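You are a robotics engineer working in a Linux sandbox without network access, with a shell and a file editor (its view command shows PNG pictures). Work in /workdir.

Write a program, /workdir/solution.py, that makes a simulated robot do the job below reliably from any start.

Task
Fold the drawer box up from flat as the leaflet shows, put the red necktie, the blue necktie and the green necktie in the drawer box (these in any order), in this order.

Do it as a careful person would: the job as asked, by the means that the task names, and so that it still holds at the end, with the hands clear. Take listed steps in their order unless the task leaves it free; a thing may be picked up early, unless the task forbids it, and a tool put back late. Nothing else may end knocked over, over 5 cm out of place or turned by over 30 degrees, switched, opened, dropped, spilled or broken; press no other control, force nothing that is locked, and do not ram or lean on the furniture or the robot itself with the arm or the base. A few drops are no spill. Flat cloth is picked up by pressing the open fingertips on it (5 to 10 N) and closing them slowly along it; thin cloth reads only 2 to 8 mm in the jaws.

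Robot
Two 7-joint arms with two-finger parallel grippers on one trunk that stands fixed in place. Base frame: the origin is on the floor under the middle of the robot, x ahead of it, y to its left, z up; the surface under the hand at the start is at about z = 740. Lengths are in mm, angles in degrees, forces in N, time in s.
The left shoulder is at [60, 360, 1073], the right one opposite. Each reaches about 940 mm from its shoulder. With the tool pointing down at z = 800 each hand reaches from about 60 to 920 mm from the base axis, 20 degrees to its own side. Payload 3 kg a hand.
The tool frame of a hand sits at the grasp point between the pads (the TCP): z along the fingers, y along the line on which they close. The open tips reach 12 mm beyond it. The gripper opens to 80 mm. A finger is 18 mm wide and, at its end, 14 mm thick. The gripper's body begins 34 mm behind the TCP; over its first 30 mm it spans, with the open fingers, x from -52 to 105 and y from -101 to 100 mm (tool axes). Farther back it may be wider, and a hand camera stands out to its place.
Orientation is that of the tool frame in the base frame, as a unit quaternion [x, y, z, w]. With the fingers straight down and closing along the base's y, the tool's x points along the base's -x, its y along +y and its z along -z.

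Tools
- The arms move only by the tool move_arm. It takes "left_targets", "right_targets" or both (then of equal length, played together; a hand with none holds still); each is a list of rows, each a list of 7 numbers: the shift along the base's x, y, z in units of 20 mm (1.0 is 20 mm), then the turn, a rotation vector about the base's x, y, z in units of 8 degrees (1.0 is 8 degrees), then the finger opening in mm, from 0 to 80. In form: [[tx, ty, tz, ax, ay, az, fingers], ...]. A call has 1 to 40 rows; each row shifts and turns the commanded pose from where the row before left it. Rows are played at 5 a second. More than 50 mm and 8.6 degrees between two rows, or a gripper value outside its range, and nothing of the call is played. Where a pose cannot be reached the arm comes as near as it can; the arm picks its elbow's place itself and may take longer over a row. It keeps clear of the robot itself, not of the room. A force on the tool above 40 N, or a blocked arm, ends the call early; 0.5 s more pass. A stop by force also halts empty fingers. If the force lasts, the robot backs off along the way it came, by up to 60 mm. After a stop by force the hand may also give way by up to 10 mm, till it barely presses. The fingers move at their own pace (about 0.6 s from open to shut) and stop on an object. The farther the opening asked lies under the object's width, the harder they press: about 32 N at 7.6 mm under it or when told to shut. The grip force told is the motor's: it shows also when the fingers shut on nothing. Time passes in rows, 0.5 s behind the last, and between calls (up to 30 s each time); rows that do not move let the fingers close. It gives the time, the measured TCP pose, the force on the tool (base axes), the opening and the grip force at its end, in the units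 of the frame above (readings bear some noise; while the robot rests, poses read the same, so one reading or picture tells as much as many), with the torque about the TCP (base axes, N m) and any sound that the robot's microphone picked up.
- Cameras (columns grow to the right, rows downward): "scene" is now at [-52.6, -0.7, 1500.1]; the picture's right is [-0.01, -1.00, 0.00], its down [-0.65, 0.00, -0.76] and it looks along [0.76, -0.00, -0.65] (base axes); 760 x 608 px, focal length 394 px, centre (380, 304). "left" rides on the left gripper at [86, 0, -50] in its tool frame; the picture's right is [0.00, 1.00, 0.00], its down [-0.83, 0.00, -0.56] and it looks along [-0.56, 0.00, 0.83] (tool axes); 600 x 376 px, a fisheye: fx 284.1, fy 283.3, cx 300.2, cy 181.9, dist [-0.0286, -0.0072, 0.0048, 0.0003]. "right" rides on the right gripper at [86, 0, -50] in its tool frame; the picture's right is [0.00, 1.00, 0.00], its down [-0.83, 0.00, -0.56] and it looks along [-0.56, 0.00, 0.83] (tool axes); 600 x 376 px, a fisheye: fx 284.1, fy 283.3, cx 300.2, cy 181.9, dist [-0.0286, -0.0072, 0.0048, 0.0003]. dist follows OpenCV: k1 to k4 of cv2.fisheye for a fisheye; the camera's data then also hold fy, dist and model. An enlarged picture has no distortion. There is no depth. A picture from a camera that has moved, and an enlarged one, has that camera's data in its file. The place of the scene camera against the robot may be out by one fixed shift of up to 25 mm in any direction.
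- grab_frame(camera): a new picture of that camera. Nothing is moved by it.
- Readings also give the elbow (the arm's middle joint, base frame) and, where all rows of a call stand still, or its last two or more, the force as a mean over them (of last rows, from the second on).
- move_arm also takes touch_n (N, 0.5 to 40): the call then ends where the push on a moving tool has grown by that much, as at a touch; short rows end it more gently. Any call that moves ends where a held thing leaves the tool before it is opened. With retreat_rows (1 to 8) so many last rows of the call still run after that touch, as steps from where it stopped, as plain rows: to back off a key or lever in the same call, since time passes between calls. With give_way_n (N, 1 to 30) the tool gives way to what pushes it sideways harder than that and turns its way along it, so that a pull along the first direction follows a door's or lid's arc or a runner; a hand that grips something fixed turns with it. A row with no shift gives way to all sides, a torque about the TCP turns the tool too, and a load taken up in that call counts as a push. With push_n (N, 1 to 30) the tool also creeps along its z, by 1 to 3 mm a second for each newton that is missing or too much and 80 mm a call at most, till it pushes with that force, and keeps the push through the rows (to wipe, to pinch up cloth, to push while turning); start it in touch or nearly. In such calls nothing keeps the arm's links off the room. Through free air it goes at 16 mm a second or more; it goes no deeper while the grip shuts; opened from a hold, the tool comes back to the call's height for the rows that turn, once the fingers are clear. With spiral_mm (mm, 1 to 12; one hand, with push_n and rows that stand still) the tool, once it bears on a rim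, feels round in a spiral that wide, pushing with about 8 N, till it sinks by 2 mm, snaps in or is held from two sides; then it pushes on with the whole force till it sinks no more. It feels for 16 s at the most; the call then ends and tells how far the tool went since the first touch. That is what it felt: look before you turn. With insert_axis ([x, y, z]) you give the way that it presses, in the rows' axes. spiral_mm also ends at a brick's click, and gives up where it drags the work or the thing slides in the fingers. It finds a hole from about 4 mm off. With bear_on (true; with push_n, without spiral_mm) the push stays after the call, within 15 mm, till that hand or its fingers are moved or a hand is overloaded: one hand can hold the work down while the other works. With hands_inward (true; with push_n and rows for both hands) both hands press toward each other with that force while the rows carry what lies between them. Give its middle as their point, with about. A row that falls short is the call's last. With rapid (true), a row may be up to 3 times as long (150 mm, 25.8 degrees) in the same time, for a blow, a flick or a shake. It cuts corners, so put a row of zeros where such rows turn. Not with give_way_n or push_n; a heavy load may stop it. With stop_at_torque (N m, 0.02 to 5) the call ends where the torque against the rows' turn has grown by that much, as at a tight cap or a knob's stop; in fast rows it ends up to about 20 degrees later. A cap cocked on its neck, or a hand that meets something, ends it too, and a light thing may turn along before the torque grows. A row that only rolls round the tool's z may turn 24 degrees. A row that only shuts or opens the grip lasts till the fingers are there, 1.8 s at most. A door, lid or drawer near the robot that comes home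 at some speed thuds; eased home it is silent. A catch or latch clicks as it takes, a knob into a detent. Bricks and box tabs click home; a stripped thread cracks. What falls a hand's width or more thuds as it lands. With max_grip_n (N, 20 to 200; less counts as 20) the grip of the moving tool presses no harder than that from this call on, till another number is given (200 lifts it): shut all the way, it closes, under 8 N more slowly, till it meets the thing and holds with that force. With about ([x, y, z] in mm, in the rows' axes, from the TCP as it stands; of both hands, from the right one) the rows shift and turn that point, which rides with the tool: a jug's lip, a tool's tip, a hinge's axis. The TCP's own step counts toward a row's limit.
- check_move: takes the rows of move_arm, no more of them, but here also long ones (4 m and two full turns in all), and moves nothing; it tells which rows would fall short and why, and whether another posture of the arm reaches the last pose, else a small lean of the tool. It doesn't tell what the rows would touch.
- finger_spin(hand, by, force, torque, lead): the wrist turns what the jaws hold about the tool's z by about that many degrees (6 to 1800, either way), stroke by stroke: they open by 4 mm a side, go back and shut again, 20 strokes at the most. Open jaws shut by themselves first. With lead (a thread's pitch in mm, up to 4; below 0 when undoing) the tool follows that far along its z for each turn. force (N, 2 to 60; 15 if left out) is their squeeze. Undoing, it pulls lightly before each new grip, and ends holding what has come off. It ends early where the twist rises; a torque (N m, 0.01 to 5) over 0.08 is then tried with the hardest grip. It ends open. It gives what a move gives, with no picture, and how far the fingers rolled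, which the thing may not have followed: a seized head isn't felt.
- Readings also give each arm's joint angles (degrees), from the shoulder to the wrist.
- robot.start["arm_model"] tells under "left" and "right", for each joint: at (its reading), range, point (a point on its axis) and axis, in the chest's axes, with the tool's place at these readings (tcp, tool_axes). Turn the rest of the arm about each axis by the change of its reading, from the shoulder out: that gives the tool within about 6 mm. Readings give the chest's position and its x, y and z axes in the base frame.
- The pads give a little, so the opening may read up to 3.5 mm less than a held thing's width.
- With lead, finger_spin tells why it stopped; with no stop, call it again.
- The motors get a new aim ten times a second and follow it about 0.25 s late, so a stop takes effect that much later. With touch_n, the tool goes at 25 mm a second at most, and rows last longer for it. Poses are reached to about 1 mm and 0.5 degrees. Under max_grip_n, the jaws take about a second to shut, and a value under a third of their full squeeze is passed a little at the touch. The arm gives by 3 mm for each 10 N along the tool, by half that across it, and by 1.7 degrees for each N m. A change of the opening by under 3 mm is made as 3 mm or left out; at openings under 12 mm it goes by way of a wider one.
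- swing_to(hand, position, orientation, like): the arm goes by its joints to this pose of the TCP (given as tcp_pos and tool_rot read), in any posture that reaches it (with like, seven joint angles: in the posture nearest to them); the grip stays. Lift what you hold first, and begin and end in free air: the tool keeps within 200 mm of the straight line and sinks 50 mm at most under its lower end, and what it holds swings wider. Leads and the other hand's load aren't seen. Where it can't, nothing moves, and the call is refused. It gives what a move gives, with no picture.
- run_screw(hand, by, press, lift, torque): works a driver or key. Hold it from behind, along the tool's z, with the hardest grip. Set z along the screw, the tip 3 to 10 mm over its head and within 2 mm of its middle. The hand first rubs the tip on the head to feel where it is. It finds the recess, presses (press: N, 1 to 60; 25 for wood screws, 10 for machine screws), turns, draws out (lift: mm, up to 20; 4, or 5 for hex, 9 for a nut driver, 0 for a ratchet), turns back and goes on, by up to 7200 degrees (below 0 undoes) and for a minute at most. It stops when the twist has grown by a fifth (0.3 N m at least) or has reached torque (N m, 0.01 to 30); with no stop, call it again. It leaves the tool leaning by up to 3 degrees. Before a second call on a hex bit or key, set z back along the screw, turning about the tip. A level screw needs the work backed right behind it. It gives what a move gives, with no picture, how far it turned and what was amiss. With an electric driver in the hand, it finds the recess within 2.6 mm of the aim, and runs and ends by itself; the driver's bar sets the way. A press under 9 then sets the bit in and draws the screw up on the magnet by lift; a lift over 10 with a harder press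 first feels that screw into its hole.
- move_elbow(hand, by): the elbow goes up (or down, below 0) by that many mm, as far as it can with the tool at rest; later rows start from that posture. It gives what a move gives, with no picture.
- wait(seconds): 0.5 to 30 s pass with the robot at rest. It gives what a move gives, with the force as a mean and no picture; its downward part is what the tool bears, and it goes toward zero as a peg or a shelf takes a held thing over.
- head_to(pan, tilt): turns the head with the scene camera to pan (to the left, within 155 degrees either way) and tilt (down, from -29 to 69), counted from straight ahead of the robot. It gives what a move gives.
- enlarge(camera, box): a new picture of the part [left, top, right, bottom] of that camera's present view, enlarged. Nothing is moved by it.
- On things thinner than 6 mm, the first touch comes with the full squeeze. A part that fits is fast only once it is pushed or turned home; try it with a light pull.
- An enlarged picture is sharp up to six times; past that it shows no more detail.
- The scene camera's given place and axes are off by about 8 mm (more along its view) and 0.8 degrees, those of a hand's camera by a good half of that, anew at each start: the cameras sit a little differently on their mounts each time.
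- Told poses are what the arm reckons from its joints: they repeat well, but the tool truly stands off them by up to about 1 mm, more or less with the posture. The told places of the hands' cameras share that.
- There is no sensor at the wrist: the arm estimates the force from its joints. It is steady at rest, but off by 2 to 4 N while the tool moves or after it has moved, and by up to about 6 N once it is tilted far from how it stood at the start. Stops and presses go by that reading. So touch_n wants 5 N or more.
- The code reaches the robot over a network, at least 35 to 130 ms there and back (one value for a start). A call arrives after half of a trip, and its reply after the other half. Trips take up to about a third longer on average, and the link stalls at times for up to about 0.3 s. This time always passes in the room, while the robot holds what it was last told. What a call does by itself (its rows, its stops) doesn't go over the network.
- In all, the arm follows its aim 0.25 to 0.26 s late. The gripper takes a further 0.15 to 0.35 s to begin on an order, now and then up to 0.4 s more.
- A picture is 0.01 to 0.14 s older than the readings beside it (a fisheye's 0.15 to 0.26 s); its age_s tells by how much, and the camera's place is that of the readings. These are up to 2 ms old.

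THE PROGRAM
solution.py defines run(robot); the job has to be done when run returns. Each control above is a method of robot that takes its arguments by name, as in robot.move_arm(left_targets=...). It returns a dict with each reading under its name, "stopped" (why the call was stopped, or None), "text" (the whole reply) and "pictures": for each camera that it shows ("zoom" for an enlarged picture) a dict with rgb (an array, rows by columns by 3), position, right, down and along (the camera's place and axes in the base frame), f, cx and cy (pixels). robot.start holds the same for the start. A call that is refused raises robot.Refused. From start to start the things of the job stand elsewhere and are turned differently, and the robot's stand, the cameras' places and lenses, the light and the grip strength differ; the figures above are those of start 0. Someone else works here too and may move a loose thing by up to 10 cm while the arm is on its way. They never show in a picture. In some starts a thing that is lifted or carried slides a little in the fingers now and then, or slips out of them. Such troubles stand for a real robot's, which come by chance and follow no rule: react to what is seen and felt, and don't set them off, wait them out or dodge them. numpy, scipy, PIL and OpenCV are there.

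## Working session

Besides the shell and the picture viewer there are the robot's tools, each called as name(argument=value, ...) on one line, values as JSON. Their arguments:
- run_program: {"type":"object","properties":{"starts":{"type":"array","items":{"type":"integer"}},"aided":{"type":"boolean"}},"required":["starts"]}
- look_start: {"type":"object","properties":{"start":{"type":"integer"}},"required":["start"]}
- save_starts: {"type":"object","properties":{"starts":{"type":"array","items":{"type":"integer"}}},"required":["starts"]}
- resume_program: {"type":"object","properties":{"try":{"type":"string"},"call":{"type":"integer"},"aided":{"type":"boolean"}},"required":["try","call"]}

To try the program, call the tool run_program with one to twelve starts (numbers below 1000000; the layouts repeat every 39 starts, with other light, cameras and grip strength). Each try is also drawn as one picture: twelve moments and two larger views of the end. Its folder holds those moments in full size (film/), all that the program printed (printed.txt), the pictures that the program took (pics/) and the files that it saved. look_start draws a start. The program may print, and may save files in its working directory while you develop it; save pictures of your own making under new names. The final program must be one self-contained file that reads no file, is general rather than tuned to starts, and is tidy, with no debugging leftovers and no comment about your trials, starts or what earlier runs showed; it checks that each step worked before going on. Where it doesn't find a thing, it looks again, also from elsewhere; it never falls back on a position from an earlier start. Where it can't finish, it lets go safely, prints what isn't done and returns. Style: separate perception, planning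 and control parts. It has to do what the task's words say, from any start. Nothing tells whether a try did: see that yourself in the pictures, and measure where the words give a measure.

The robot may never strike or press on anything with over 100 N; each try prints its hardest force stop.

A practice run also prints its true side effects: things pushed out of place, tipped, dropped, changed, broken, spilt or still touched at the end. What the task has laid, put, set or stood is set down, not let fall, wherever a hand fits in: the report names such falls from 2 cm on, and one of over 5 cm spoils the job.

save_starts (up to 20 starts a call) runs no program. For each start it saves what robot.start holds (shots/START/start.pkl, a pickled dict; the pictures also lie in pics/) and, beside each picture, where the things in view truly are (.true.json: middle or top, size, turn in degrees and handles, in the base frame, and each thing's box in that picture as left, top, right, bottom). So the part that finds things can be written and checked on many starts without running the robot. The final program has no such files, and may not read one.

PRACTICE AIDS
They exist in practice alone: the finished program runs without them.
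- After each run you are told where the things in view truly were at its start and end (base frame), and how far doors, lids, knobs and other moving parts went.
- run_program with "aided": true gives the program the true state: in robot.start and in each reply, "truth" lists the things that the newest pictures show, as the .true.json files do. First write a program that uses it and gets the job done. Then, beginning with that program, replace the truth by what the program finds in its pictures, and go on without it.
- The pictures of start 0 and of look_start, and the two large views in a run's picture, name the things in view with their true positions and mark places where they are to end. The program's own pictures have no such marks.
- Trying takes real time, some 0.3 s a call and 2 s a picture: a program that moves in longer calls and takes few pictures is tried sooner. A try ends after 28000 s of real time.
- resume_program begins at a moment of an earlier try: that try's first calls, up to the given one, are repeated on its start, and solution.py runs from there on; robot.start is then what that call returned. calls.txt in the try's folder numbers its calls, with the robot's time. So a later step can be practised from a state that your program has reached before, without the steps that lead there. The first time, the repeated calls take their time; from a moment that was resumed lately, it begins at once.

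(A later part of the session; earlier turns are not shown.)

```bash
cd /workdir; cat dev/harness.py; cat dev/sum.sh; ls runs/050_start36; head -c 9000 runs/050_start36/log.txt
```

```text
# ======== dev harness
import pickle,sys,time,traceback
np.set_printoptions(precision=1,suppress=True,linewidth=220)
VERBOSE=True
class Spy:
    def __init__(s,r): s.r=r; s.start=r.start; s.Refused=r.Refused; s.T={}; s.fresh=set(); s.ties=[]; s.n=0; s.t=0; s.upd(r.start); s.f=open('log.txt','w'); s.pic=None
    def upd(s,r):
        tr=r.get('truth') or []
        s.fresh={t['name'] for t in tr}
        for t in tr: s.T[t['name']]=t
        if tr: s.ties=[t['centre'] for t in tr if t['name']=='necktie']
    def state(s):
        b=s.T.get('drawer box')
        if not b: return ''
        return '%.0f,%.0f,%.0f y%.0f t%d '%(*b['centre'],wrapped(b['yaw']+90),b['tilt'])+' '.join(''.join(w[0] for w in n.split()[2:])+'%.0f'%t['now']+('' if n in s.fresh else '?') for n,t in sorted(s.T.items()) if 'now' in t and 'drawer box' in n and abs(t['now'])>1.5)
    def __getattr__(s,name):
        def call(**k):
            try: r=getattr(s.r,name)(**k)
            except s.Refused as e: print('REFUSED',name,str(e)[:300],k if name=='swing_to' else '',file=s.f,flush=True); raise
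            s.n+=1; s.upd(r); s.t=r.get('time_s',s.t)
            if r.get('pictures'): s.pic=list(r['pictures'].values())[0]
            fr=sys._getframe(1); tags=[]
            while fr and len(tags)<6:
                if fr.f_code.co_name not in('play','go','call','act','persist','<lambda>','note','<listcomp>'): tags.append(f'{fr.f_code.co_name}:{fr.f_lineno}')
                if isinstance(fr.f_locals.get('self'),Job): break
                fr=fr.f_back
            line=f"#{s.n} [{s.t:.0f}] {'<'.join(tags)}"
            h='left' if 'left_targets' in k else 'right' if 'right_targets' in k else k.get('hand')
            if name=='check_move': line+=' '+r['text'][:150]
            elif h:
                o='left' if h=='right' else 'right'; g=lambda x:np.array(r[f'{h}_{x}'])
                line+=f" {h[0]} {g('tcp_pos')} F{g('ft_force')} g{g('finger_gap')} q3={g('joint angles')[2]:.0f} oF{np.linalg.norm(r[o+'_ft_force']):.0f}"
            line+=' | '+s.state()+' '+(r.get('stopped') or '')[:90]+' '+(r.get('heard') or '')
            if name=='move_arm': line+=' '.join(str(r[x])[:140] for x in r if 'out of reach' in x)
            print(line,file=s.f,flush=True)
            return r
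        return call
def short(b): return '%.1f,%.1f y%.1f '%(b.frame.x,b.frame.y,b.frame.yaw)+' '.join(k[0][0]+''.join('-+'[x>0] for x in k[1:])+'%.0f'%a for k,a in b.folds.items() if abs(a)>1.5)
SPY=None; LOOKS=[]
_measure=Eyes.measure
def measure(self,box,view,unsure):
    t0=time.process_time(); b,sup=_measure(self,box,view,unsure); t=SPY.T.get('drawer box')
    e='' if not t else 'err %.1f,%.1f,%.1f'%(b.frame.x-t['centre'][0],b.frame.y-t['centre'][1],wrapped(b.frame.yaw-t['yaw']-90,180))
    line=f"LOOK{len(LOOKS)} #{SPY.n} [{SPY.t:.0f}] {short(b)} sup{sup:.2f} {e} | {SPY.state()}"
    print(line,file=SPY.f,flush=True)
    LOOKS.append(dict(pic={k:v for k,v in SPY.pic.items()},error=view.mount.error.copy(),guess=(box.frame.x,box.frame.y,box.frame.yaw,dict(box.folds)),unsure=list(unsure),window=self.window,truth=SPY.state(),n=SPY.n))
    save()
    return b,sup
Eyes.measure=measure
JOB=None; SNAP={}
def save():
    pickle.dump(dict(looks=LOOKS,snap=SNAP),open('looks.pkl','wb'))
_locate=Eyes.locate
def locate(self,box,unsure=()):
    b=_locate(self,box,unsure)
    SNAP[SPY.n]=(b.frame.x,b.frame.y,b.frame.yaw,dict(b.folds)); 
    if 'setup' not in SNAP: SNAP['setup']=dict(errors={k:m.error for k,m in self.mounts.items()},edge=JOB.table.edge)
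    save(); return b
Eyes.locate=locate
_init=Job.__init__
def init(self,robot):
    global JOB; JOB=self; _init(self,robot)
Job.__init__=init
_tm=TableMap.add
def tm(self,view,box,shadow):
    _tm(self,view,box,shadow); print('TABLE edge',self.edge,short(box),'|',SPY.state(),{k:m.error for k,m in JOB.eyes.mounts.items()},file=SPY.f,flush=True)
    im=view.sample(view.rgb,self.grid).copy(); im[self.room==0]=(255,0,0); cv2.imwrite(f'map{SPY.n}.png',im[::-1,::-1,::-1])
    SNAP.setdefault('taken',self.taken.copy())
TableMap.add=tm
_ft=find_tie
def find_tie(view,colour,*a):
    p=_ft(view,colour,*a)
    e=None if p is None or not SPY.ties else min((p-np.array(t) for t in SPY.ties),key=np.linalg.norm)
    print('TIE',colour,'hand' if view.dist is not None else 'scene',p,'err',e,file=SPY.f,flush=True); return p
for _n in ('edge_spot','work_spot','turning_spot','loading_spot'):
    def wrap(fn,n):
        def w(*a,**k):
            f=fn(*a,**k); print('PLAN',n,round(f.x),round(f.y),'room',round(float(a[0].clearance(f.centre))),file=SPY.f,flush=True); return f
        return w
    globals()[_n]=wrap(globals()[_n],_n)
_nt=Eyes.new_teal
def nt(self,box):
    a=_nt(self,box); print('NEWTEAL',round(a),file=SPY.f,flush=True); return a
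Eyes.new_teal=nt
_run=run
def run(robot):
    global SPY
    SPY=Spy(robot); _run(SPY)
    print('END',SPY.n,SPY.t,SPY.state(),SPY.ties)
    robot.head_to(pan=140,tilt=0)
#!/bin/bash
# summary of a run number
for d in /workdir/runs/$1_start*; do
python - $d <<'P'
import sys,re,numpy as np
L=open(sys.argv[1]+'/log.txt').read().split('\n')
looks=[l for l in L if l.startswith('LOOK')]
sup=[float(re.search(r'sup([\d.]+)',l)[1]) for l in looks]
err=np.array([list(map(float,m[1].split(','))) for l,s in zip(looks,sup) if s>.6 for m in [re.search(r'err (\S+)',l)] if m] or [[0,0,0]])
ties=[np.hypot(*map(float,m[1].split()[:2])) for l in L if l.startswith('TIE') and 'hand' in l for m in [re.search(r'err \[(.*)\]',l)] if m]
cnt=lambda w:sum(w in l for l in L)
print(sys.argv[1].split('/')[-1],'edge',*[l.split()[2] for l in L if l.startswith('TABLE')][:1],'sup%.2f'%min(sup or [0]),'err',abs(err).max(0),'tie %.0f'%max(ties or [0]),'teal',max([int(l.split()[1]) for l in L if l.startswith('NEWTEAL')] or [0]),
 'slide',cnt('PLAN edge_spot')-1,'wall',[int(x) for l in L if 'lift_off' in l and 'fold_near_wall' in l for x in re.findall(r'[fb]w(\d+)',l)],'rock',cnt('insist'),'refused',cnt('REFUSED'),'short',cnt('short by'),
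 *[' '.join(l.split()[1:4]).replace('_spot','') for l in L if l.startswith(('PLAN work','PLAN load'))],*[l[:40] for l in L if l.startswith('TIE') and 'None' in l[:22]][:2])
P
done
calls.txt
film
film.png
log.txt
looks.pkl
map18.png
pics
printed.txt
solution.py
#1 [4] swing:897<rest:918<rest:940 r [ 400.  -450.5  999.8] F[-0.8  0.9  0.6] g80.0 q3=1 oF1 | 714,327,741 y9 t0   
#2 [6] swing:897<rest:918<rest:941 l [ 342.5  643.4 1000.5] F[-3.4 -2.   3.1] g80.0 q3=-2 oF2 | 714,327,741 y9 t0   
#3 [7] survey:986 | 714,327,741 y9 t0   
#4 [7] grab:451<survey:988 | 714,327,741 y9 t0   
#5 [7] enlarge:464<zoom:461<survey:989 | 714,327,741 y9 t0   
#6 [12] swing:897<view_from:955 l [ 652.4  195.  1044.7] F[-1.7  1.3  2.4] g80.0 q3=4 oF2 | 714,327,741 y9 t0   
#7 [13] jaws:860<view_from:956 l [ 652.4  195.1 1044.9] F[-1.7  1.2  2.3] g80.0 q3=4 oF2 | 714,327,741 y9 t0   
#8 [13] grab:451<view_from:957 | 714,327,741 y9 t0   
#9 [16] swing:897<view_from:955 l [ 587.3  317.  1045.1] F[-1.5  0.1  0.4] g80.0 q3=2 oF2 | 714,327,741 y9 t0   
#10 [17] jaws:860<view_from:956 l [ 587.3  316.9 1045.1] F[-1.4  0.5  0.7] g80.0 q3=2 oF2 | 714,327,741 y9 t0   
#11 [17] grab:451<view_from:957 | 714,327,741 y9 t0   
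#12 [20] swing:897<view_from:955 l [ 697.   487.4 1045.3] F[-2.8 -0.9  1.4] g80.0 q3=0 oF2 | 714,327,741 y9 t0   
#13 [22] jaws:860<view_from:956 l [ 697.   487.  1045.4] F[-2.7 -1.   1.5] g80.0 q3=0 oF1 | 714,327,741 y9 t0   
#14 [22] grab:451<view_from:957 | 714,327,741 y9 t0   
#15 [24] swing:897<view_from:955 l [ 745.8  324.7 1045.2] F[-1.4  2.4  3.2] g80.0 q3=2 oF2 | 714,327,741 y9 t0   
#16 [25] jaws:860<view_from:956 l [ 745.7  325.2 1045.2] F[-1.4  2.5  3.2] g80.0 q3=2 oF2 | 714,327,741 y9 t0   
#17 [25] grab:451<view_from:957 | 714,327,741 y9 t0   
#18 [29] swing:897<rest:918<rest:941 l [342.8 643.1 999.6] F[-1.7  0.6  1. ] g80.0 q3=-2 oF2 | 714,327,741 y9 t0   
TABLE edge 508.0 713.3,327.5 y8.9  | 714,327,741 y9 t0  {'scene': array([-2. , -9.4, -2.8,  0.2, -0. , -0.3]), 'left': array([ 3.4,  1. , -7.4, -0.5,  0. , -0.1]), 'right': array([0., 0., 0., 0., 0., 0.])}
PLAN edge_spot 604 330 room 266
#19 [32] swing:897<hover:909<reach:961 l [718.9 291.7 874.7] F[-2.2  1.   3.4] g80.0 q3=0 oF2 | 714,327,741 y9 t0   
#20 [32] enlarge:464<new_teal:471<nt:1408<check_unmoved:966 | 714,327,741 y9 t0   
NEWTEAL 0
#21 [34] descend:913<reach:963 l [719.  291.7 830.2] F[ 0.  -0.3  4.5] g80.0 q3=0 oF2 | 714,327,741 y9 t0   
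#22 [37] descend:914<reach:963 l [718.5 292.  759. ] F[-1.4 -0.4  1.9] g80.0 q3=0 oF1 | 714,327,741 y9 t0   
#23 [38] slide_blank:1020 l [719.2 291.9 754.8] F[-5.   0.1 10.6] g80.0 q3=0 oF2 | 715,327,741 y9 t0   
#24 [42] slide_blank:1022 l [618.  294.6 755. ] F[2.  0.8 7.8] g80.0 q3=2 oF2 | 657,326,741 y4 t0   
#25 [43] shift:857<slide_blank:1023 l [616.1 294.5 780.9] F[-1.8  2.   2.7] g80.0 q3=2 oF1 | 657,326,741 y4 t0   
#26 [44] rise:891<swing:895<rest:918<rest:941 l [616.5 294.3 875.1] F[-2.3  0.5 -0.8] g80.0 q3=3 oF1 | 657,326,741 y4 t0   
#27 [47] swing:897<rest:918<rest:941 l [342.8 643.2 999.6] F[-2.5 -1.6  1.4] g80.0 q3=-1 oF2 | 657,326,741 y4 t0   
#28 [47] enlarge:464<zoom:461<locate:495<locate:1380<look:952 | 657,326,741 y4 t0   
LOOK0 #28 [47] 655.2,326.2 y4.1  sup1.00 err -1.8,0.2,0.1 | 657,326,741 y4 t0 
PLAN edge_spot 604 330 room 266
#29 [50] swing:897<hover:909<reach:961 l [806.7 338.  874.8] F[-2.4  0.7  2. ] g80.0 q3=0 oF1 | 657,326,741 y4 t0   
#30 [50] enlarge:464<new_teal:471<nt:1408<check_unmoved:966 | 657,326,741 y4 t0   
NEWTEAL 0
#31 [53] descend:913<reach:963 l [807.  336.5 830.4] F[-0.1 -0.1  2.7] g80.0 q3=0 oF1 | 657,326,741 y4 t0   
#32 [56] descend:914<reach:963 l [807.5 336.5 757.5] F[-2.8  0.   3.8] g80.0 q3=0 oF2 | 657,326,741 y4 t0   
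#33 [57] slide_blank:1011 l [807.5 336.7 753.8] F[-1.5 -0.3  3.1] g80.0 q3=0 oF1 | 657,326,741 y4 t0   
#34 [59] slide_blank:1013 l [746.8 326.2 753.4] F[-0.6 -0.6  1.7] g80.0 q3=1 oF1 | 605,325,742 y0 t0   
#35 [60] shift:857<slide_blank:1014 l [755.  325.9 782.5] F[-1.   1.9  2.2] g80.0 q3=1 oF2 | 605,325,742 y0 t0   
#36 [61] rise:891<swing:895<rest:918<rest:941 l [754.6 325.8 875.3] F[-2.8 -0.7  0.9] g80.0 q3=1 oF2 | 605,325,742 y0 t0   
#37 [64] swing:897<rest:918<rest:941 l [ 342.6  642.7 1000.8] F[-1.5 -0.2  0.8] g80.0 q3=-1 oF1 | 605,325,742 y0 t0   
#38 [64] enlarge:464<zoom:461<locate:495<locate:1380<look:952 | 605,325,742 y0 t0   
LOOK1 #38 [64] 603.3,325.7 y0.2  sup1.00 err -1.7,0.7,0.2 | 605,325,742 y0 t0 
#39 [67] swing:897<fold_near_wall:1028 r [445.6  97.3 909.8] F[-0.7 -1.   2.2] g80.0 q3=2 oF3 | 605,325,742 y0 t0   
#40 [69] swing:897<hover:909<reach:961 l [607.3 388.2 874.9] F[-2.5  1.9  3.1] g80.0 q3=0 oF2 | 605,325,742 y0 t0   
#41 [69] enlarge:464<new_teal:471<nt:1408<check_unmoved:966 | 605,325,742 y0 t0   
NEWTEAL 0
#42 [71] descend:913<reach:963 l [607.8 388.4 829.9] F[-0.5  1.6  2.3] g80.0 q3=0 oF2 | 605,325,742 y0 t0   
#43 [74] descend:914<reach:963 l [607.3 388.2 759.7] F[-1.3  0.7  3.1] g80.0 q3=0 oF2 | 605,325,742 y0 t0   
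#44 [75] pin:874<fold_near_wall:1031 l [606.6 388.1 756.6] F[-4.   0.9  5.8] g80.0 q3=0 oF2 | 605,325,741 y0 t0   
#45 [77] shift:857<pin:875<fold_near_wall:1031 l [606.9 388.1 756.5] F[-8.   1.3 15.1] g80.0 q3=0 oF2 | 605,325,741 y0 t0   
#46 [77] reaches:817<<genexpr>:1032<fold_near_wall:1032 every row is in reach | 605,325,741 y0 t0   
#47 [78] fold_near_wall:1034 r [445.2 237.  800.1] F[-1.4 -0.6  1.3] g19.7 q3=6 oF19 | 605,325,741 y0 t0   
#48 [81] fold_near_wall:1035 r [465.3 236.7 724.8] F[-1.1 -1.   1.8] g19.7 q3=4 oF20 | 606,325,741 y0 t0   
#49 [89] fold_near_wall:1038 r [555.1 237.1 779.7] F[-1.2 -0.7  2.9] g19.7 q3=4 oF15 | 619,324,741 y6 t0 fw23  
#50 [98] fold_near_wall:1039 | 619,324,741 y6 t0 fw23  
#51 [101] fold_near_wall:1040 r [495.8 236.7 790.9] F[-0.8 -1.4  2.6] g19.7 q3=4 oF14 | 619,324,741 y6 t0 fw23  
#52 [103] fold_near_wall:1041 r [495.4  96.6 920.6] F[-0.8 -0.7  1. ] g19.7 q3=3 oF15 | 619,324,741 y6 t0 fw23  
#53 [104] shift:857<lift_off:886<fold_near_wall:1042 l [606.3 388.  785. ] F[-1.   0.2  1.6] g80.0 q3=0 oF2 | 618,324,741 y6 t0 fw23  
#54 [106] swing:897<rest:918<rest:940 r [ 400.2 -450.2 1000. ] F[0.1 1.1 0.1] g19.7 q3=1 oF4 | 618,324,741 y6 t0 fw23  
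#55 [108] rise:891<swing:895<rest:918<rest:941 l [606.1 388.  875.3] F[-0.5 -0.2  1.1] g80.0 q3=0 oF1 | 618,324,741 y6 t0 fw23  
#56 [110] swing:897<rest:918<rest:941 l [343.5 642.9 999.9] F[-1.8  0.6  2.2] g80.0 q3=-1 oF1 | 618,324,741 y6 t0 fw23  
#57 [110] enlarge:464<zoom:461<locate:495<locate:1380<look:952 | 618,324,741 y6 t0 fw23  
LOOK2 #57 [110] 617.5,324.5 y6.2 w-23 sup1.00 err -0.5,0.5,0.2 | 618,324,741 y6 t0 fw23
PLAN edge_spot 604 330 room 266
#58 [114] swing:897<hover:909<reach:961 l [769.4 341.3 874.7] F[-1.6 -0.6  1.5] g80.0 q3=0 oF1 | 618,324,741 y6 t0 fw23  
#59 [114] enlarge:464<new_teal:471<nt:1408<check_unmoved:966 | 618,324,741 y6 t0 fw23  
NEWTEAL 0
#60 [116] descend:913<reach:963 l [769.  341.1 829.9] F[-3.3  1.2  3.4] g80.0 q3=0 oF1 | 618,324,741 y6 t0 fw23  
#61 [119] descend:914<reach:963 l [769.5 341.  757.3] F[-2.2 -0.1  4.1] g80.0 q3=-0 oF1 | 618,324,741 y6 t0 fw23  
#62 [120] slide_blank:1011 l [769.1 340.8 753. ] F[-2.4  1.1  3.5] g80.0 q3=-0 oF1 | 618,324,741 y6 t0 fw23  
#63 [121] slide_blank:1013 l [746.8 324.5 752.8] F[-0.3  0.3  4. ] g80.0 q3=1 oF1 | 603,323,741 y2 t0 fw23  
#64 [122] shift:857<slide_blank:1014 l [754.9 324.5 782.7] F[-4.1  0.3  0.1] g80.0 q3=2 oF1 | 603,323,742 y2 t0 fw23  
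#65 [123] rise:891<swing:895<rest:918<rest:941 l [754.6 324.6 874.9] F[-1.5 -0.4  0.9] g80.0 q3=2 oF1 | 603,323,742 y2 t0 fw23  
#66 [126] swing:897<rest:918<rest:941 l [ 342.3  642.9 1000.1] F[-2.1  0.6  2.6] g80.0 q3=-1 oF2 | 603,323,742 y2 t0 fw23  
#67 [126] enlarge:464<zoom:461<locate:495<locate:1380<look:952 | 603,323,742 y2 t0 fw23  
LOOK3 #67 [126] 601.1,323.2 y2.4 w-23 sup1.00 err -1.9,0.2,0.4 | 603,323,742 y2 t0 fw23
#68 [129] swing:897<fold_near_wall:1028 r [451.8  89.2 910.2] F[-0.3 -1.9  1. ] g19.7 q3=1 oF3 | 603,323,742 y2 t0 fw23  
#69 [132] swing:897<hover:909<reach:961 l [602.6 386.2 875. ] F[-1.1  1.3  3.5] g80.0 q3=0 oF1 | 603,323,742 y2 t0 fw23  
#70 [132] enlarge:464<new_teal:471<nt:1408<check_unmoved:966 | 603,323,742 y2 t0 fw23  
NEWTEAL 0
#71 [134] descend:913<reach:963 l [603.2 385.3 830.8] F[-3.2  1.2  1.4] g80.0 q3=0 oF2 | 603,323,742 y2 t0 fw23  
#72 [137] descend:914<reach:963 l [602.5 385.2 759.7] F[-1.8  0.9  2.2] g80.0 q3=0 oF2 | 603,323,742 y2 t0 fw23  
#73 [138] pin:874<fold_near_wall:1031 l [602.7 385.  756.5] F[-0.3  0.4  4.8] g80.0 q3=0 oF2 | 603,323,741 y2 t0 fw23  
#74 [140] shift:857<pin:875<fold_near_wall:1031 l [602.6 385.  756.2] F[-5.7  0.4 16.7] g80.0 q3=0 oF2 | 603,323,741 y2 t0 fw23  
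#75 [140] reaches:817<<genexpr>:1032<fold_near_wall:1032 every row is in reach | 603,323,741 y2 t0 fw23  
#76 [141] fold_near_wall:1034 r [445.9 229.4 800.4] F[-0.6 -0.4  1.7] g19.7 q3=5 oF19 | 603,323,741 y2 t0 fw23  
#77 [144] fold_near_wall:1035 r [466.5 229.7 724.5] F[-0.6 -1.8  1.9] g19.7 q3=3 oF18 | 603,323,741 y2 t0 fw23  
#78 [152] fold_near_wall:1038 r [555.6 232.2 779.2] F[-0.8 -0.8  0.1] g19.7 q3=4 oF15 | 619,322,741 y9 t0 fw25  
#79 [161] fold_near_wall:1039 | 618,322,741 y9 t0 fw25  
#80 [164] fold_near_wall:1040 r [496.3 230.  
```

```bash
cd /workdir; cat src/b_view.py src/c_table.py
```

```text
# ---------------------------------------------------------------- perception

class Mount:
    """How a camera sits off its told place: a shift and a turn in its own axes."""

    def __init__(self, across, along, turn):
        self.spread = np.array([across, across, along, turn, turn, turn])
        self.error = np.zeros(6)


class View:
    """A picture with its camera."""

    def __init__(self, picture, mount):
        self.rgb = np.asarray(picture['rgb'])
        self.mount = mount
        self.told_position = np.array(picture['position'], float)
        self.told_axes = np.array([picture[key] for key in ('right', 'down', 'along')], float)
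        self.focal = np.array([picture['f'], picture.get('fy', picture['f'])], float)
        self.middle = np.array([picture['cx'], picture['cy']], float) - 0.5
        self.dist = picture['dist'] if picture.get('model') == 'fisheye' else None
        red, green, blue = np.moveaxis(cv2.GaussianBlur(self.rgb.astype('f4'), (0, 0), 0.7), -1, 0)
        chroma = (np.minimum(green, blue) - red) / (red + green + blue + 30)
        self.teal = np.clip((chroma + 0.01) / 0.14, 0, 1)

    @property
    def position(self):
        return self.told_position + self.mount.error[:3] @ self.told_axes

    def project(self, points):
        turn = Rotation.from_rotvec(self.mount.error[3:], degrees=True).as_matrix()
        local = (np.asarray(points) - self.position) @ self.told_axes.T @ turn
        if self.dist is None:
            return self.middle + self.focal * local[..., :2] / np.maximum(local[..., 2:], 1)
        side = np.maximum(np.linalg.norm(local[..., :2], axis=-1, keepdims=True), 1e-9)
        angle = np.minimum(np.arctan2(side, local[..., 2:]), 1.6)
        radius = angle * (1 + sum(k * angle ** (2 * i + 2) for i, k in enumerate(self.dist)))
        return self.middle + self.focal * local[..., :2] * radius / side

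    def covers(self, pixels):
        rows, columns = self.teal.shape
        inside = (pixels >= 1).all(-1) & (pixels[..., 0] < columns - 2) & (pixels[..., 1] < rows - 2)
        if self.dist is not None:
            inside &= np.linalg.norm(pixels - self.middle, axis=-1) < 0.47 * columns
        return inside

    def sample(self, image, points):
        """The image's values at a grid of points in space."""
        pixels = self.project(points).astype('f4')
        return cv2.remap(image, pixels[..., 0], pixels[..., 1], cv2.INTER_LINEAR)

    def pixel_size(self, points):
        return np.linalg.norm(points - self.position, axis=-1) / self.focal[0]


def level_grid(x_range, y_range, step, z=TABLE):
    x, y = np.meshgrid(np.arange(*x_range, step), np.arange(*y_range, step), indexing='ij')
    return np.stack([x, y, np.full(x.shape, z)], -1).astype(float)


def largest_patch(mask):
    count, labels, stats, _ = cv2.connectedComponentsWithStats(mask.astype('u1'))
    return labels == (1 + np.argmax(stats[1:, cv2.CC_STAT_AREA]) if count > 1 else -1)


SIDES = (-1, 1)
HINGES = ([('wall', side) for side in SIDES] + [('ear', end, side) for end in SIDES for side in SIDES]
          + [(name, end) for name in ('outer', 'roll', 'inner') for end in SIDES])
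CLOSED_END = {**{(name, -1): 90 for name in ('outer', 'roll', 'inner')}, **{('ear', -1, side): 90 for side in SIDES},
              **{('wall', side): 89 for side in SIDES}}
OPEN_ENDS = [{('outer', -1): outer, ('roll', -1): roll, ('inner', -1): inner} for outer in range(0, 81, 5)
             for roll, inner in ((0, 0), (30, 10), (55, 22), (65, 45), (75, 65))]
EAR_OUTLINE = np.array([(0, 3), (0, 61), (44, 58.6), (67, 45.8), (67, 5.5), (64, 3)])


class Box:
    """The blank: where it lies and how far each crease is folded.

    End -1 is the left end and side -1 the near side.
    """

    def __init__(self, frame, folds=None):
        self.frame = frame
        self.folds = {**dict.fromkeys(HINGES, 0.0), **(folds or {})}

    def at(self, frame):
        return Box(frame, self.folds)

    def renamed(self):
        """The same box after a half turn, its ends and sides named as they now lie."""
        folds = {(key[0], *(-sign for sign in key[1:])): angle for key, angle in self.folds.items()}
        return Box(Frame(self.frame.x, self.frame.y, self.frame.yaw - 180), folds)

    def folded(self, folds):
        return Box(self.frame, {**self.folds, **folds})

    def closed(self, end):
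        return self.folds['inner', end] == 90

    def loose_walls(self):
        return [('wall', side) for side in SIDES if self.folds['wall', side] > 30 and not any(map(self.closed, SIDES))]

    def loose_hinges(self):
        flaps = [(name, end) for name in ('outer', 'roll', 'inner') for end in SIDES if not self.closed(end)]
        return self.loose_walls() + [key for key in flaps if self.folds[key] > 15]

    def panels(self):
        """Each panel's corners and normal in the base frame, and which of its edges are cut."""
        u, v, fold = self.frame.u, self.frame.v, self.folds
        middle = self.frame.at(0, 0, CARD / 2)

        def strip(root, across, along, length, near, far):
            return root + np.array([(-near, 0), (-far, length), (far, length), (near, 0)]) @ [across, along]

        panels = [(strip(middle - u * END_U, v, u, 2 * END_U, WALL_V, WALL_V), Z, ())]
        for side in SIDES:
            angle = fold['wall', side]
            root = middle + v * side * WALL_V
            rise, normal = side * v * cos(angle) + Z * sin(angle), Z * cos(angle) - side * v * sin(angle)
            panels.append((strip(root, u, rise, WALL_H, EAR_U, EAR_U), normal, (1,)))
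            for end in SIDES:
                angle = fold['ear', end, side]
                along = end * u * cos(angle) + normal * sin(angle)
                panels.append((root + u * end * EAR_U + EAR_OUTLINE @ [along, rise],
                               np.cross(along, rise), (1, 2, 3)))
        for end in SIDES:
            root, angle = middle + u * end * END_U, 0
            for name, length, near, far in (('outer', OUTER_H, 73.5, 73.5), ('roll', ROLL_W, 68.8, 68.8),
                                            ('inner', INNER_H, 68.8, 66.3)):
                angle += fold[name, end]
                along = end * u * cos(angle) + Z * sin(angle)
                panels.append((strip(root, v, along, length, near, far), np.cross(along, v), (0, 2)))
                root = root + along * length
        return panels

    def corners(self):
        return np.vstack([corners for corners, _, _ in self.panels()])

    def rim(self):
        return np.vstack([along_outline(corners, np.arange(6) / 6).reshape(-1, 3) for corners, _, _ in self.panels()])

    def faces(self, eye):
        """The corners of those faces of the card that are turned to the eye."""
        return [corners + normal * np.sign((eye - corners[0]) @ normal) * CARD / 2
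                for corners, normal, _ in self.panels()]


def along_outline(corners, shares):
    """Points at the given shares of each edge of a polygon: edges x shares x 3."""
    return corners[:, None] + (np.roll(corners, -1, 0) - corners)[:, None] * np.array(shares)[:, None]


def paint(image, view, corners, value):
    pixels = view.project(along_outline(corners, np.arange(8) / 8).reshape(-1, 3))
    cv2.fillPoly(image, [np.round(np.clip(pixels, -3e3, 3e3) * 16).astype('i4')], value, shift=4)


def draw_box(box, view, cut_edges=False):
    """Where the view should be teal. The card's cut edges are brown."""
    image = np.zeros(view.teal.shape, 'u1')
    parts = list(zip(box.faces(view.position), box.panels()))
    for face, (corners, _, cuts) in sorted(parts, key=lambda part: part[0][:, 2].mean()):
        paint(image, view, face, 1)
        for edge in cuts if cut_edges else ():
            pair = [edge, (edge + 1) % len(face)]
            if (corners[pair].mean(0) - corners.mean(0)) @ (view.position - corners[edge]) > 0:
                paint(image, view, np.vstack([face[pair], (2 * corners - face)[pair[::-1]]]), 0)
    return image


class Outline:
    """Points on the box's silhouette, each with the teal edge that a view shows within `reach` of it."""

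    def __init__(self, box, view, reach):
        self.view = view
        faces = box.faces(view.position)
        first = np.cumsum([0] + [len(face) for face in faces])
        marks = [(first[k] + i, first[k] + (i + 1) % len(face), share, k)
                 for k, face in enumerate(faces) for i in range(len(face))
                 for count in [int(np.linalg.norm(face[i] - face[(i + 1) % len(face)]) / 6)]
                 for share in (np.arange(count) + 0.5) / max(count, 1)]
        self.marks = np.array(marks)
        points = self.points(box)
        pixels, size = view.project(points), view.pixel_size(points)
        tangent = view.project(points + (np.vstack(faces)[self.marks[:, 1].astype(int)] - points) * 0.01) - pixels
        normal = tangent[:, ::-1] * [1, -1] / (np.linalg.norm(tangent, axis=1, keepdims=True) + 1e-12)
        middles = view.project([face.mean(0) for face in faces])[self.marks[:, 3].astype(int)]
        normal *= np.sign(((pixels - middles) * normal).sum(1, keepdims=True))

        def profile(image, offsets, order):
            places = pixels[:, None] + normal[:, None] * (offsets / size[:, None])[..., None]
            return map_coordinates(image, [places[..., 1], places[..., 0]], order=order, mode='nearest')

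        drawn = draw_box(box, view)
        outer = view.covers(pixels) & ~profile(drawn, np.array([3.0, 5.0]) * np.maximum(size, 1)[:, None], 0).any(1)
        step, span = 0.5, 8
        offsets = np.arange(-reach - span * step, reach + span * step, step)
        teal = profile(view.teal, offsets, 1)
        total = np.cumsum(teal, axis=1)
        drop = (2 * total[:, span:-span] - total[:, :-2 * span] - total[:, 2 * span:]) / span
        before, after = teal[:, span:-span], teal[:, span + 1:1 - span]
        score = np.where((before >= 0.5) & (after < 0.5), drop - 0.3 * abs(offsets[span:-span]) / reach, 0)
        best = np.arange(len(score)), score.argmax(1)
        offset = offsets[span + best[1]] + step * (before[best] - 0.5) / np.maximum(before[best] - after[best], 1e-6)
        found = outer & (score[best] > 0.25)
        self.expected = outer.sum()
        self.marks, self.normal = self.marks[found], (normal * size[:, None])[found]
        self.seen = (pixels + normal * (offset / size)[:, None])[found]

    def points(self, box):
        corners = np.vstack(box.faces(self.view.position))
        start, stop = corners[self.marks[:, 0].astype(int)], corners[self.marks[:, 1].astype(int)]
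        return start + (stop - start) * self.marks[:, 2:3]

    def misfit(self, box):
        return ((self.view.project(self.points(box)) - self.seen) * self.normal).sum(1)

    def support(self, box):
        """The share of the silhouette that the picture bears out."""
        return (abs(self.misfit(box)) < 3).sum() / max(self.expected, 1)


def fit_box(box, views, hinges=(), mounts=(), reaches=(20, 12, 7, 4, 3, 3)):
    """Fit the box's place, the named hinges and the camera mounts to the silhouettes in the views.

    Returns the box and the share of its outline that the pictures bear out.
    """
    count = 3 + len(hinges)
    values = np.hstack([box.frame.x, box.frame.y, box.frame.yaw, [box.folds[key] for key in hinges],
                        *[mount.error for mount in mounts]])
    expected = np.hstack([values[:count], np.zeros(6 * len(mounts))])
    spread = np.hstack([100, 100, 30, np.full(len(hinges), 3), *[mount.spread / 4 for mount in mounts]])

    def unpack(values):
        for k, mount in enumerate(mounts):
            mount.error = values[count + 6 * k:count + 6 * k + 6]
        return Box(Frame(*values[:3]), {**box.folds, **dict(zip(hinges, values[3:count]))})

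    def misfit(values):
        trial = unpack(values)
        return np.hstack([outline.misfit(trial) for outline in outlines])

    for reach in reaches:
        outlines = [Outline(unpack(values), view, reach) for view in views]
        gaps = misfit(values)
        slopes = np.stack([(misfit(values + step) - gaps) / 0.01 for step in np.eye(len(values)) * 0.01], 1)
        change = np.zeros(len(values))
        for width in (reach, reach / 2, reach / 4, reach / 4):
            weighted = slopes.T / (1 + ((gaps + slopes @ change) / width) ** 2)
            change = np.linalg.solve(weighted @ slopes + np.diag(spread ** -2.0),
                                     (expected - values) / spread ** 2 - weighted @ gaps)
        values = values + change
    box = unpack(values)
    return box, np.mean([outline.support(box) for outline in outlines])


def search_box(box, view):
    """Lay the box's silhouette over the largest teal patch on the table."""
    grid = level_grid((200, 1100), (-500, 950), 4)

    def middle_and_turn(mask):
        points = grid[largest_patch(cv2.morphologyEx(mask.astype('u1'), cv2.MORPH_CLOSE, np.ones((3, 3))))]
        if len(points) < 1000:
            raise Failed('the drawer box is not in sight')
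        return points.mean(0), heading(np.linalg.eigh(np.cov(points[:, :2].T))[1][:, 1])

    middle, turn = middle_and_turn(view.sample(view.teal, grid) > 0.5)
    for _ in range(4):
        drawn_middle, drawn_turn = middle_and_turn(view.sample(draw_box(box, view), grid))
        x, y, _ = box.frame.centre + middle - drawn_middle
        box = box.at(Frame(x, y, box.frame.yaw + wrapped(turn - drawn_turn, 180)))
    return box


def any_angle(hinge):
    return [{hinge: angle} for angle in range(0, 135, 2)]


def best_folds(box, view, choices):
    """The box with that one of the sets of folds whose drawing is most like the view."""
    def difference(folds):
        return (draw_box(box.folded(folds), view, cut_edges=True) * (0.7 - view.teal)).sum()
    return box.folded(min(choices, key=difference))


def find_table_edge(box, views):
    """The x of the table's near edge: the step from dark floor to bright top, seen from above."""
    grid = level_grid((200, box.frame.x + 60), (box.frame.y - 250, box.frame.y + 250), 2)
    steps = np.zeros(len(grid))
    for view in views:
        if view.position[0] > box.frame.x - 100:
            level = cv2.GaussianBlur(np.log(view.sample(view.rgb, grid)[..., 0].astype('f4') + 20), (0, 0), 1.5)
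            card = cv2.dilate(view.sample(draw_box(box, view), grid), np.ones((11, 11)))
            clear = cv2.erode((view.covers(view.project(grid)) & (card == 0)).astype('u1'), np.ones((7, 7)))
            steps += (np.clip(np.gradient(level, axis=0), -0.1, 0.1) * clear).sum(1)
    return grid[np.argmax(steps), 0, 0]


class TableMap:
    """How far each place is from anything but bare table and the box."""

    STEP = 4

    def __init__(self, edge):
        self.edge = edge
        self.grid = level_grid((100, 1300), (-700, 1200), self.STEP)
        self.taken = self.grid[..., 0] < STAND_FRONT
        self.room = None

    def add(self, view, box, shadow):
        """Enter the edges that the view shows on the table, apart from the box and its shadow of this width."""
        level = cv2.GaussianBlur(np.log(view.sample(view.rgb, self.grid).astype('f4') + 20), (0, 0), 1)
        contrast = np.hypot(*np.gradient(level, axis=(0, 1))).max(-1)
        card = cv2.dilate(view.sample(draw_box(box, view), self.grid), np.ones((2 * shadow // self.STEP + 1,) * 2))
        marks = (contrast > 0.05) & (card == 0) & (self.grid[..., 0] > self.edge + 16)
        _, labels, stats, _ = cv2.connectedComponentsWithStats(marks.astype('u1'))
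        self.taken |= marks & (stats[labels, cv2.CC_STAT_AREA] > 40)
        self.room = cv2.distanceTransform((~self.taken).astype('u1'), cv2.DIST_L2, 5) * self.STEP

    def clearance(self, points):
        cells = (np.reshape(points, (-1, 3)) - self.grid[0, 0])[:, :2] / self.STEP
        return map_coordinates(self.room, cells.T, order=1).min()


# log(red / green) and log(blue / green) of what lies on the table.
CHROMA = {'red': (0.6, 0.02), 'blue': (-0.08, 0.26), 'green': (-0.24, -0.22),
          'wood': (0.2, -0.24), 'grey': (0.01, 0.02), 'card': (-0.56, -0.05), 'print': (-0.28, -0.03),
          'yellow': (0.25, -0.7)}


def colour_score(view, colour):
    """How far each pixel is more like this colour than like any other, with the light's cast taken out."""
    level = np.log(cv2.GaussianBlur(view.rgb.astype('f4'), (0, 0), 1) + 12)
    chroma = level[..., [0, 2]] - level[..., 1:2]
    cast = chroma - CHROMA['wood']
    wood = (np.linalg.norm(cast, axis=-1) < 0.2) & (level[..., 0] > np.log(90))
    if wood.mean() > 0.05:
        chroma = chroma - np.median(cast[wood], axis=0)
    distances = {name: np.linalg.norm(chroma - value, axis=-1) for name, value in CHROMA.items()}
    own = distances.pop(colour)
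    return np.clip((np.min(list(distances.values()), axis=0) - own) / 0.12 + 0.5, 0, 1).astype('f4')


def find_tie(view, colour, x_range, y_range):
    """The middle of the rolled tie of this colour within the ranges, or None."""
    step, half, height = 2, 45, TABLE + BOARD_HEIGHT + 0.55 * TIE_HEIGHT
    grid = level_grid(x_range, y_range, step, height)
    score = view.sample(colour_score(view, colour), grid) * view.covers(view.project(grid))
    score = cv2.morphologyEx(score.astype('f4'), cv2.MORPH_CLOSE, np.ones((3, 3)))
    response = cv2.GaussianBlur(score, (0, 0), TIE_RADIUS / 2 / step)
    turns = np.arange(0, 360, 15)
    rims = np.vstack([np.c_[TIE_RADIUS * cos(turns), TIE_RADIUS * sin(turns), np.full(len(turns), z)]
                      for z in (-TIE_HEIGHT / 2, TIE_HEIGHT / 2)])
    for _ in range(3):
        middle = grid[np.unravel_index(response.argmax(), response.shape)]
        rays = middle + rims - view.position
        shadow = view.position + rays * (height - view.position[2]) / rays[:, 2:] - middle
        inside = np.zeros((2 * half + 1, 2 * half + 1), 'f4')
        cv2.fillConvexPoly(inside, cv2.convexHull(np.round((shadow[:, 1::-1] / step + half) * 16).astype('i4')),
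                           1, shift=4)
        around = cv2.dilate(inside, np.ones((11, 11))) - inside
        response = cv2.filter2D(score, -1, inside / inside.sum() - around / around.sum(),
                                borderType=cv2.BORDER_CONSTANT)
    return grid[np.unravel_index(response.argmax(), response.shape)] if response.max() > 0.3 else None


class Eyes:
    """Takes the pictures. The head stays as it was when its camera was calibrated."""

    def __init__(self, robot):
        self.robot = robot
        self.mounts = {'scene': Mount(18, 25, 0.8), 'left': Mount(5, 15, 0.5), 'right': Mount(5, 15, 0.5)}
        self.overview = self.window = self.last_look = None

    def grab(self, camera):
        view = View(self.robot.grab_frame(camera=camera)['pictures'][camera], self.mounts[camera])
        if camera == 'scene':
            self.overview = view
        return view

    def zoom(self, points, margin=40):
        pixels = self.overview.project(points)
        margin /= self.overview.pixel_size(np.mean(points, axis=0))
        size = self.overview.teal.shape[::-1]
        self.window = [int(value) for value in np.clip([pixels.min(0) - margin, pixels.max(0) + margin], 0, size).flat]
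        return self.enlarge(self.window)

    def enlarge(self, window):
        return View(self.robot.enlarge(camera='scene', box=window)['pictures']['zoom'], self.mounts['scene'])

    def new_teal(self, box):
        """The area in mm2 that has turned teal since the last look; a hand in the way only hides teal."""
        window, before = self.last_look
        size = before.pixel_size(box.frame.centre)
        known = cv2.dilate((before.teal > 0.3) | draw_box(box, before), np.ones((2 * int(4 / size) + 1,) * 2))
        return largest_patch((self.enlarge(window).teal > 0.7) & (known == 0)).sum() * size ** 2

    def calibrate(self, box, scene, hand_views):
        """Fit both cameras' mounts and the flat blank at once; views from all round cancel the hand's error."""
        head, hand = self.mounts['scene'], self.mounts['left']
        found, _ = fit_box(search_box(box, hand_views[1]), hand_views, mounts=[hand])
        head.error = head.error + np.r_[scene.told_axes @ (found.frame.centre - box.frame.centre), 0, 0, 0]
        found, _ = fit_box(found, hand_views + [scene], mounts=[hand, head])
        if min(Outline(found, view, 4).support(found) for view in hand_views + [scene]) < 0.55:
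            raise Failed('the views of the blank do not agree')
        self.last_look = self.window, scene
        return found

    def measure(self, box, view, unsure):
        self.last_look = self.window, view
        box, _ = fit_box(box, [view], box.loose_hinges())
        for choices in unsure:
            box = best_folds(box, view, choices)
        for key in box.loose_walls():
            box = best_folds(box, view, [{key: box.folds[key] + change} for change in range(-12, 9)])
        return fit_box(box, [view], box.loose_hinges(), reaches=(7, 4, 3))

    def locate(self, box, unsure=()):
        """The box as it lies now. `unsure` holds lists of folds; of each, the picture decides on one."""
        found, support = self.measure(box, self.zoom(box.corners()), unsure)
        if support < 0.6:
            guess = search_box(box, self.grab('scene'))
            found, support = max((found, support), self.measure(guess, self.zoom(guess.corners()), unsure),
                                 key=lambda result: result[1])
        if support < 0.4:
            raise Failed('the drawer box does not look as it should')
        return found
```

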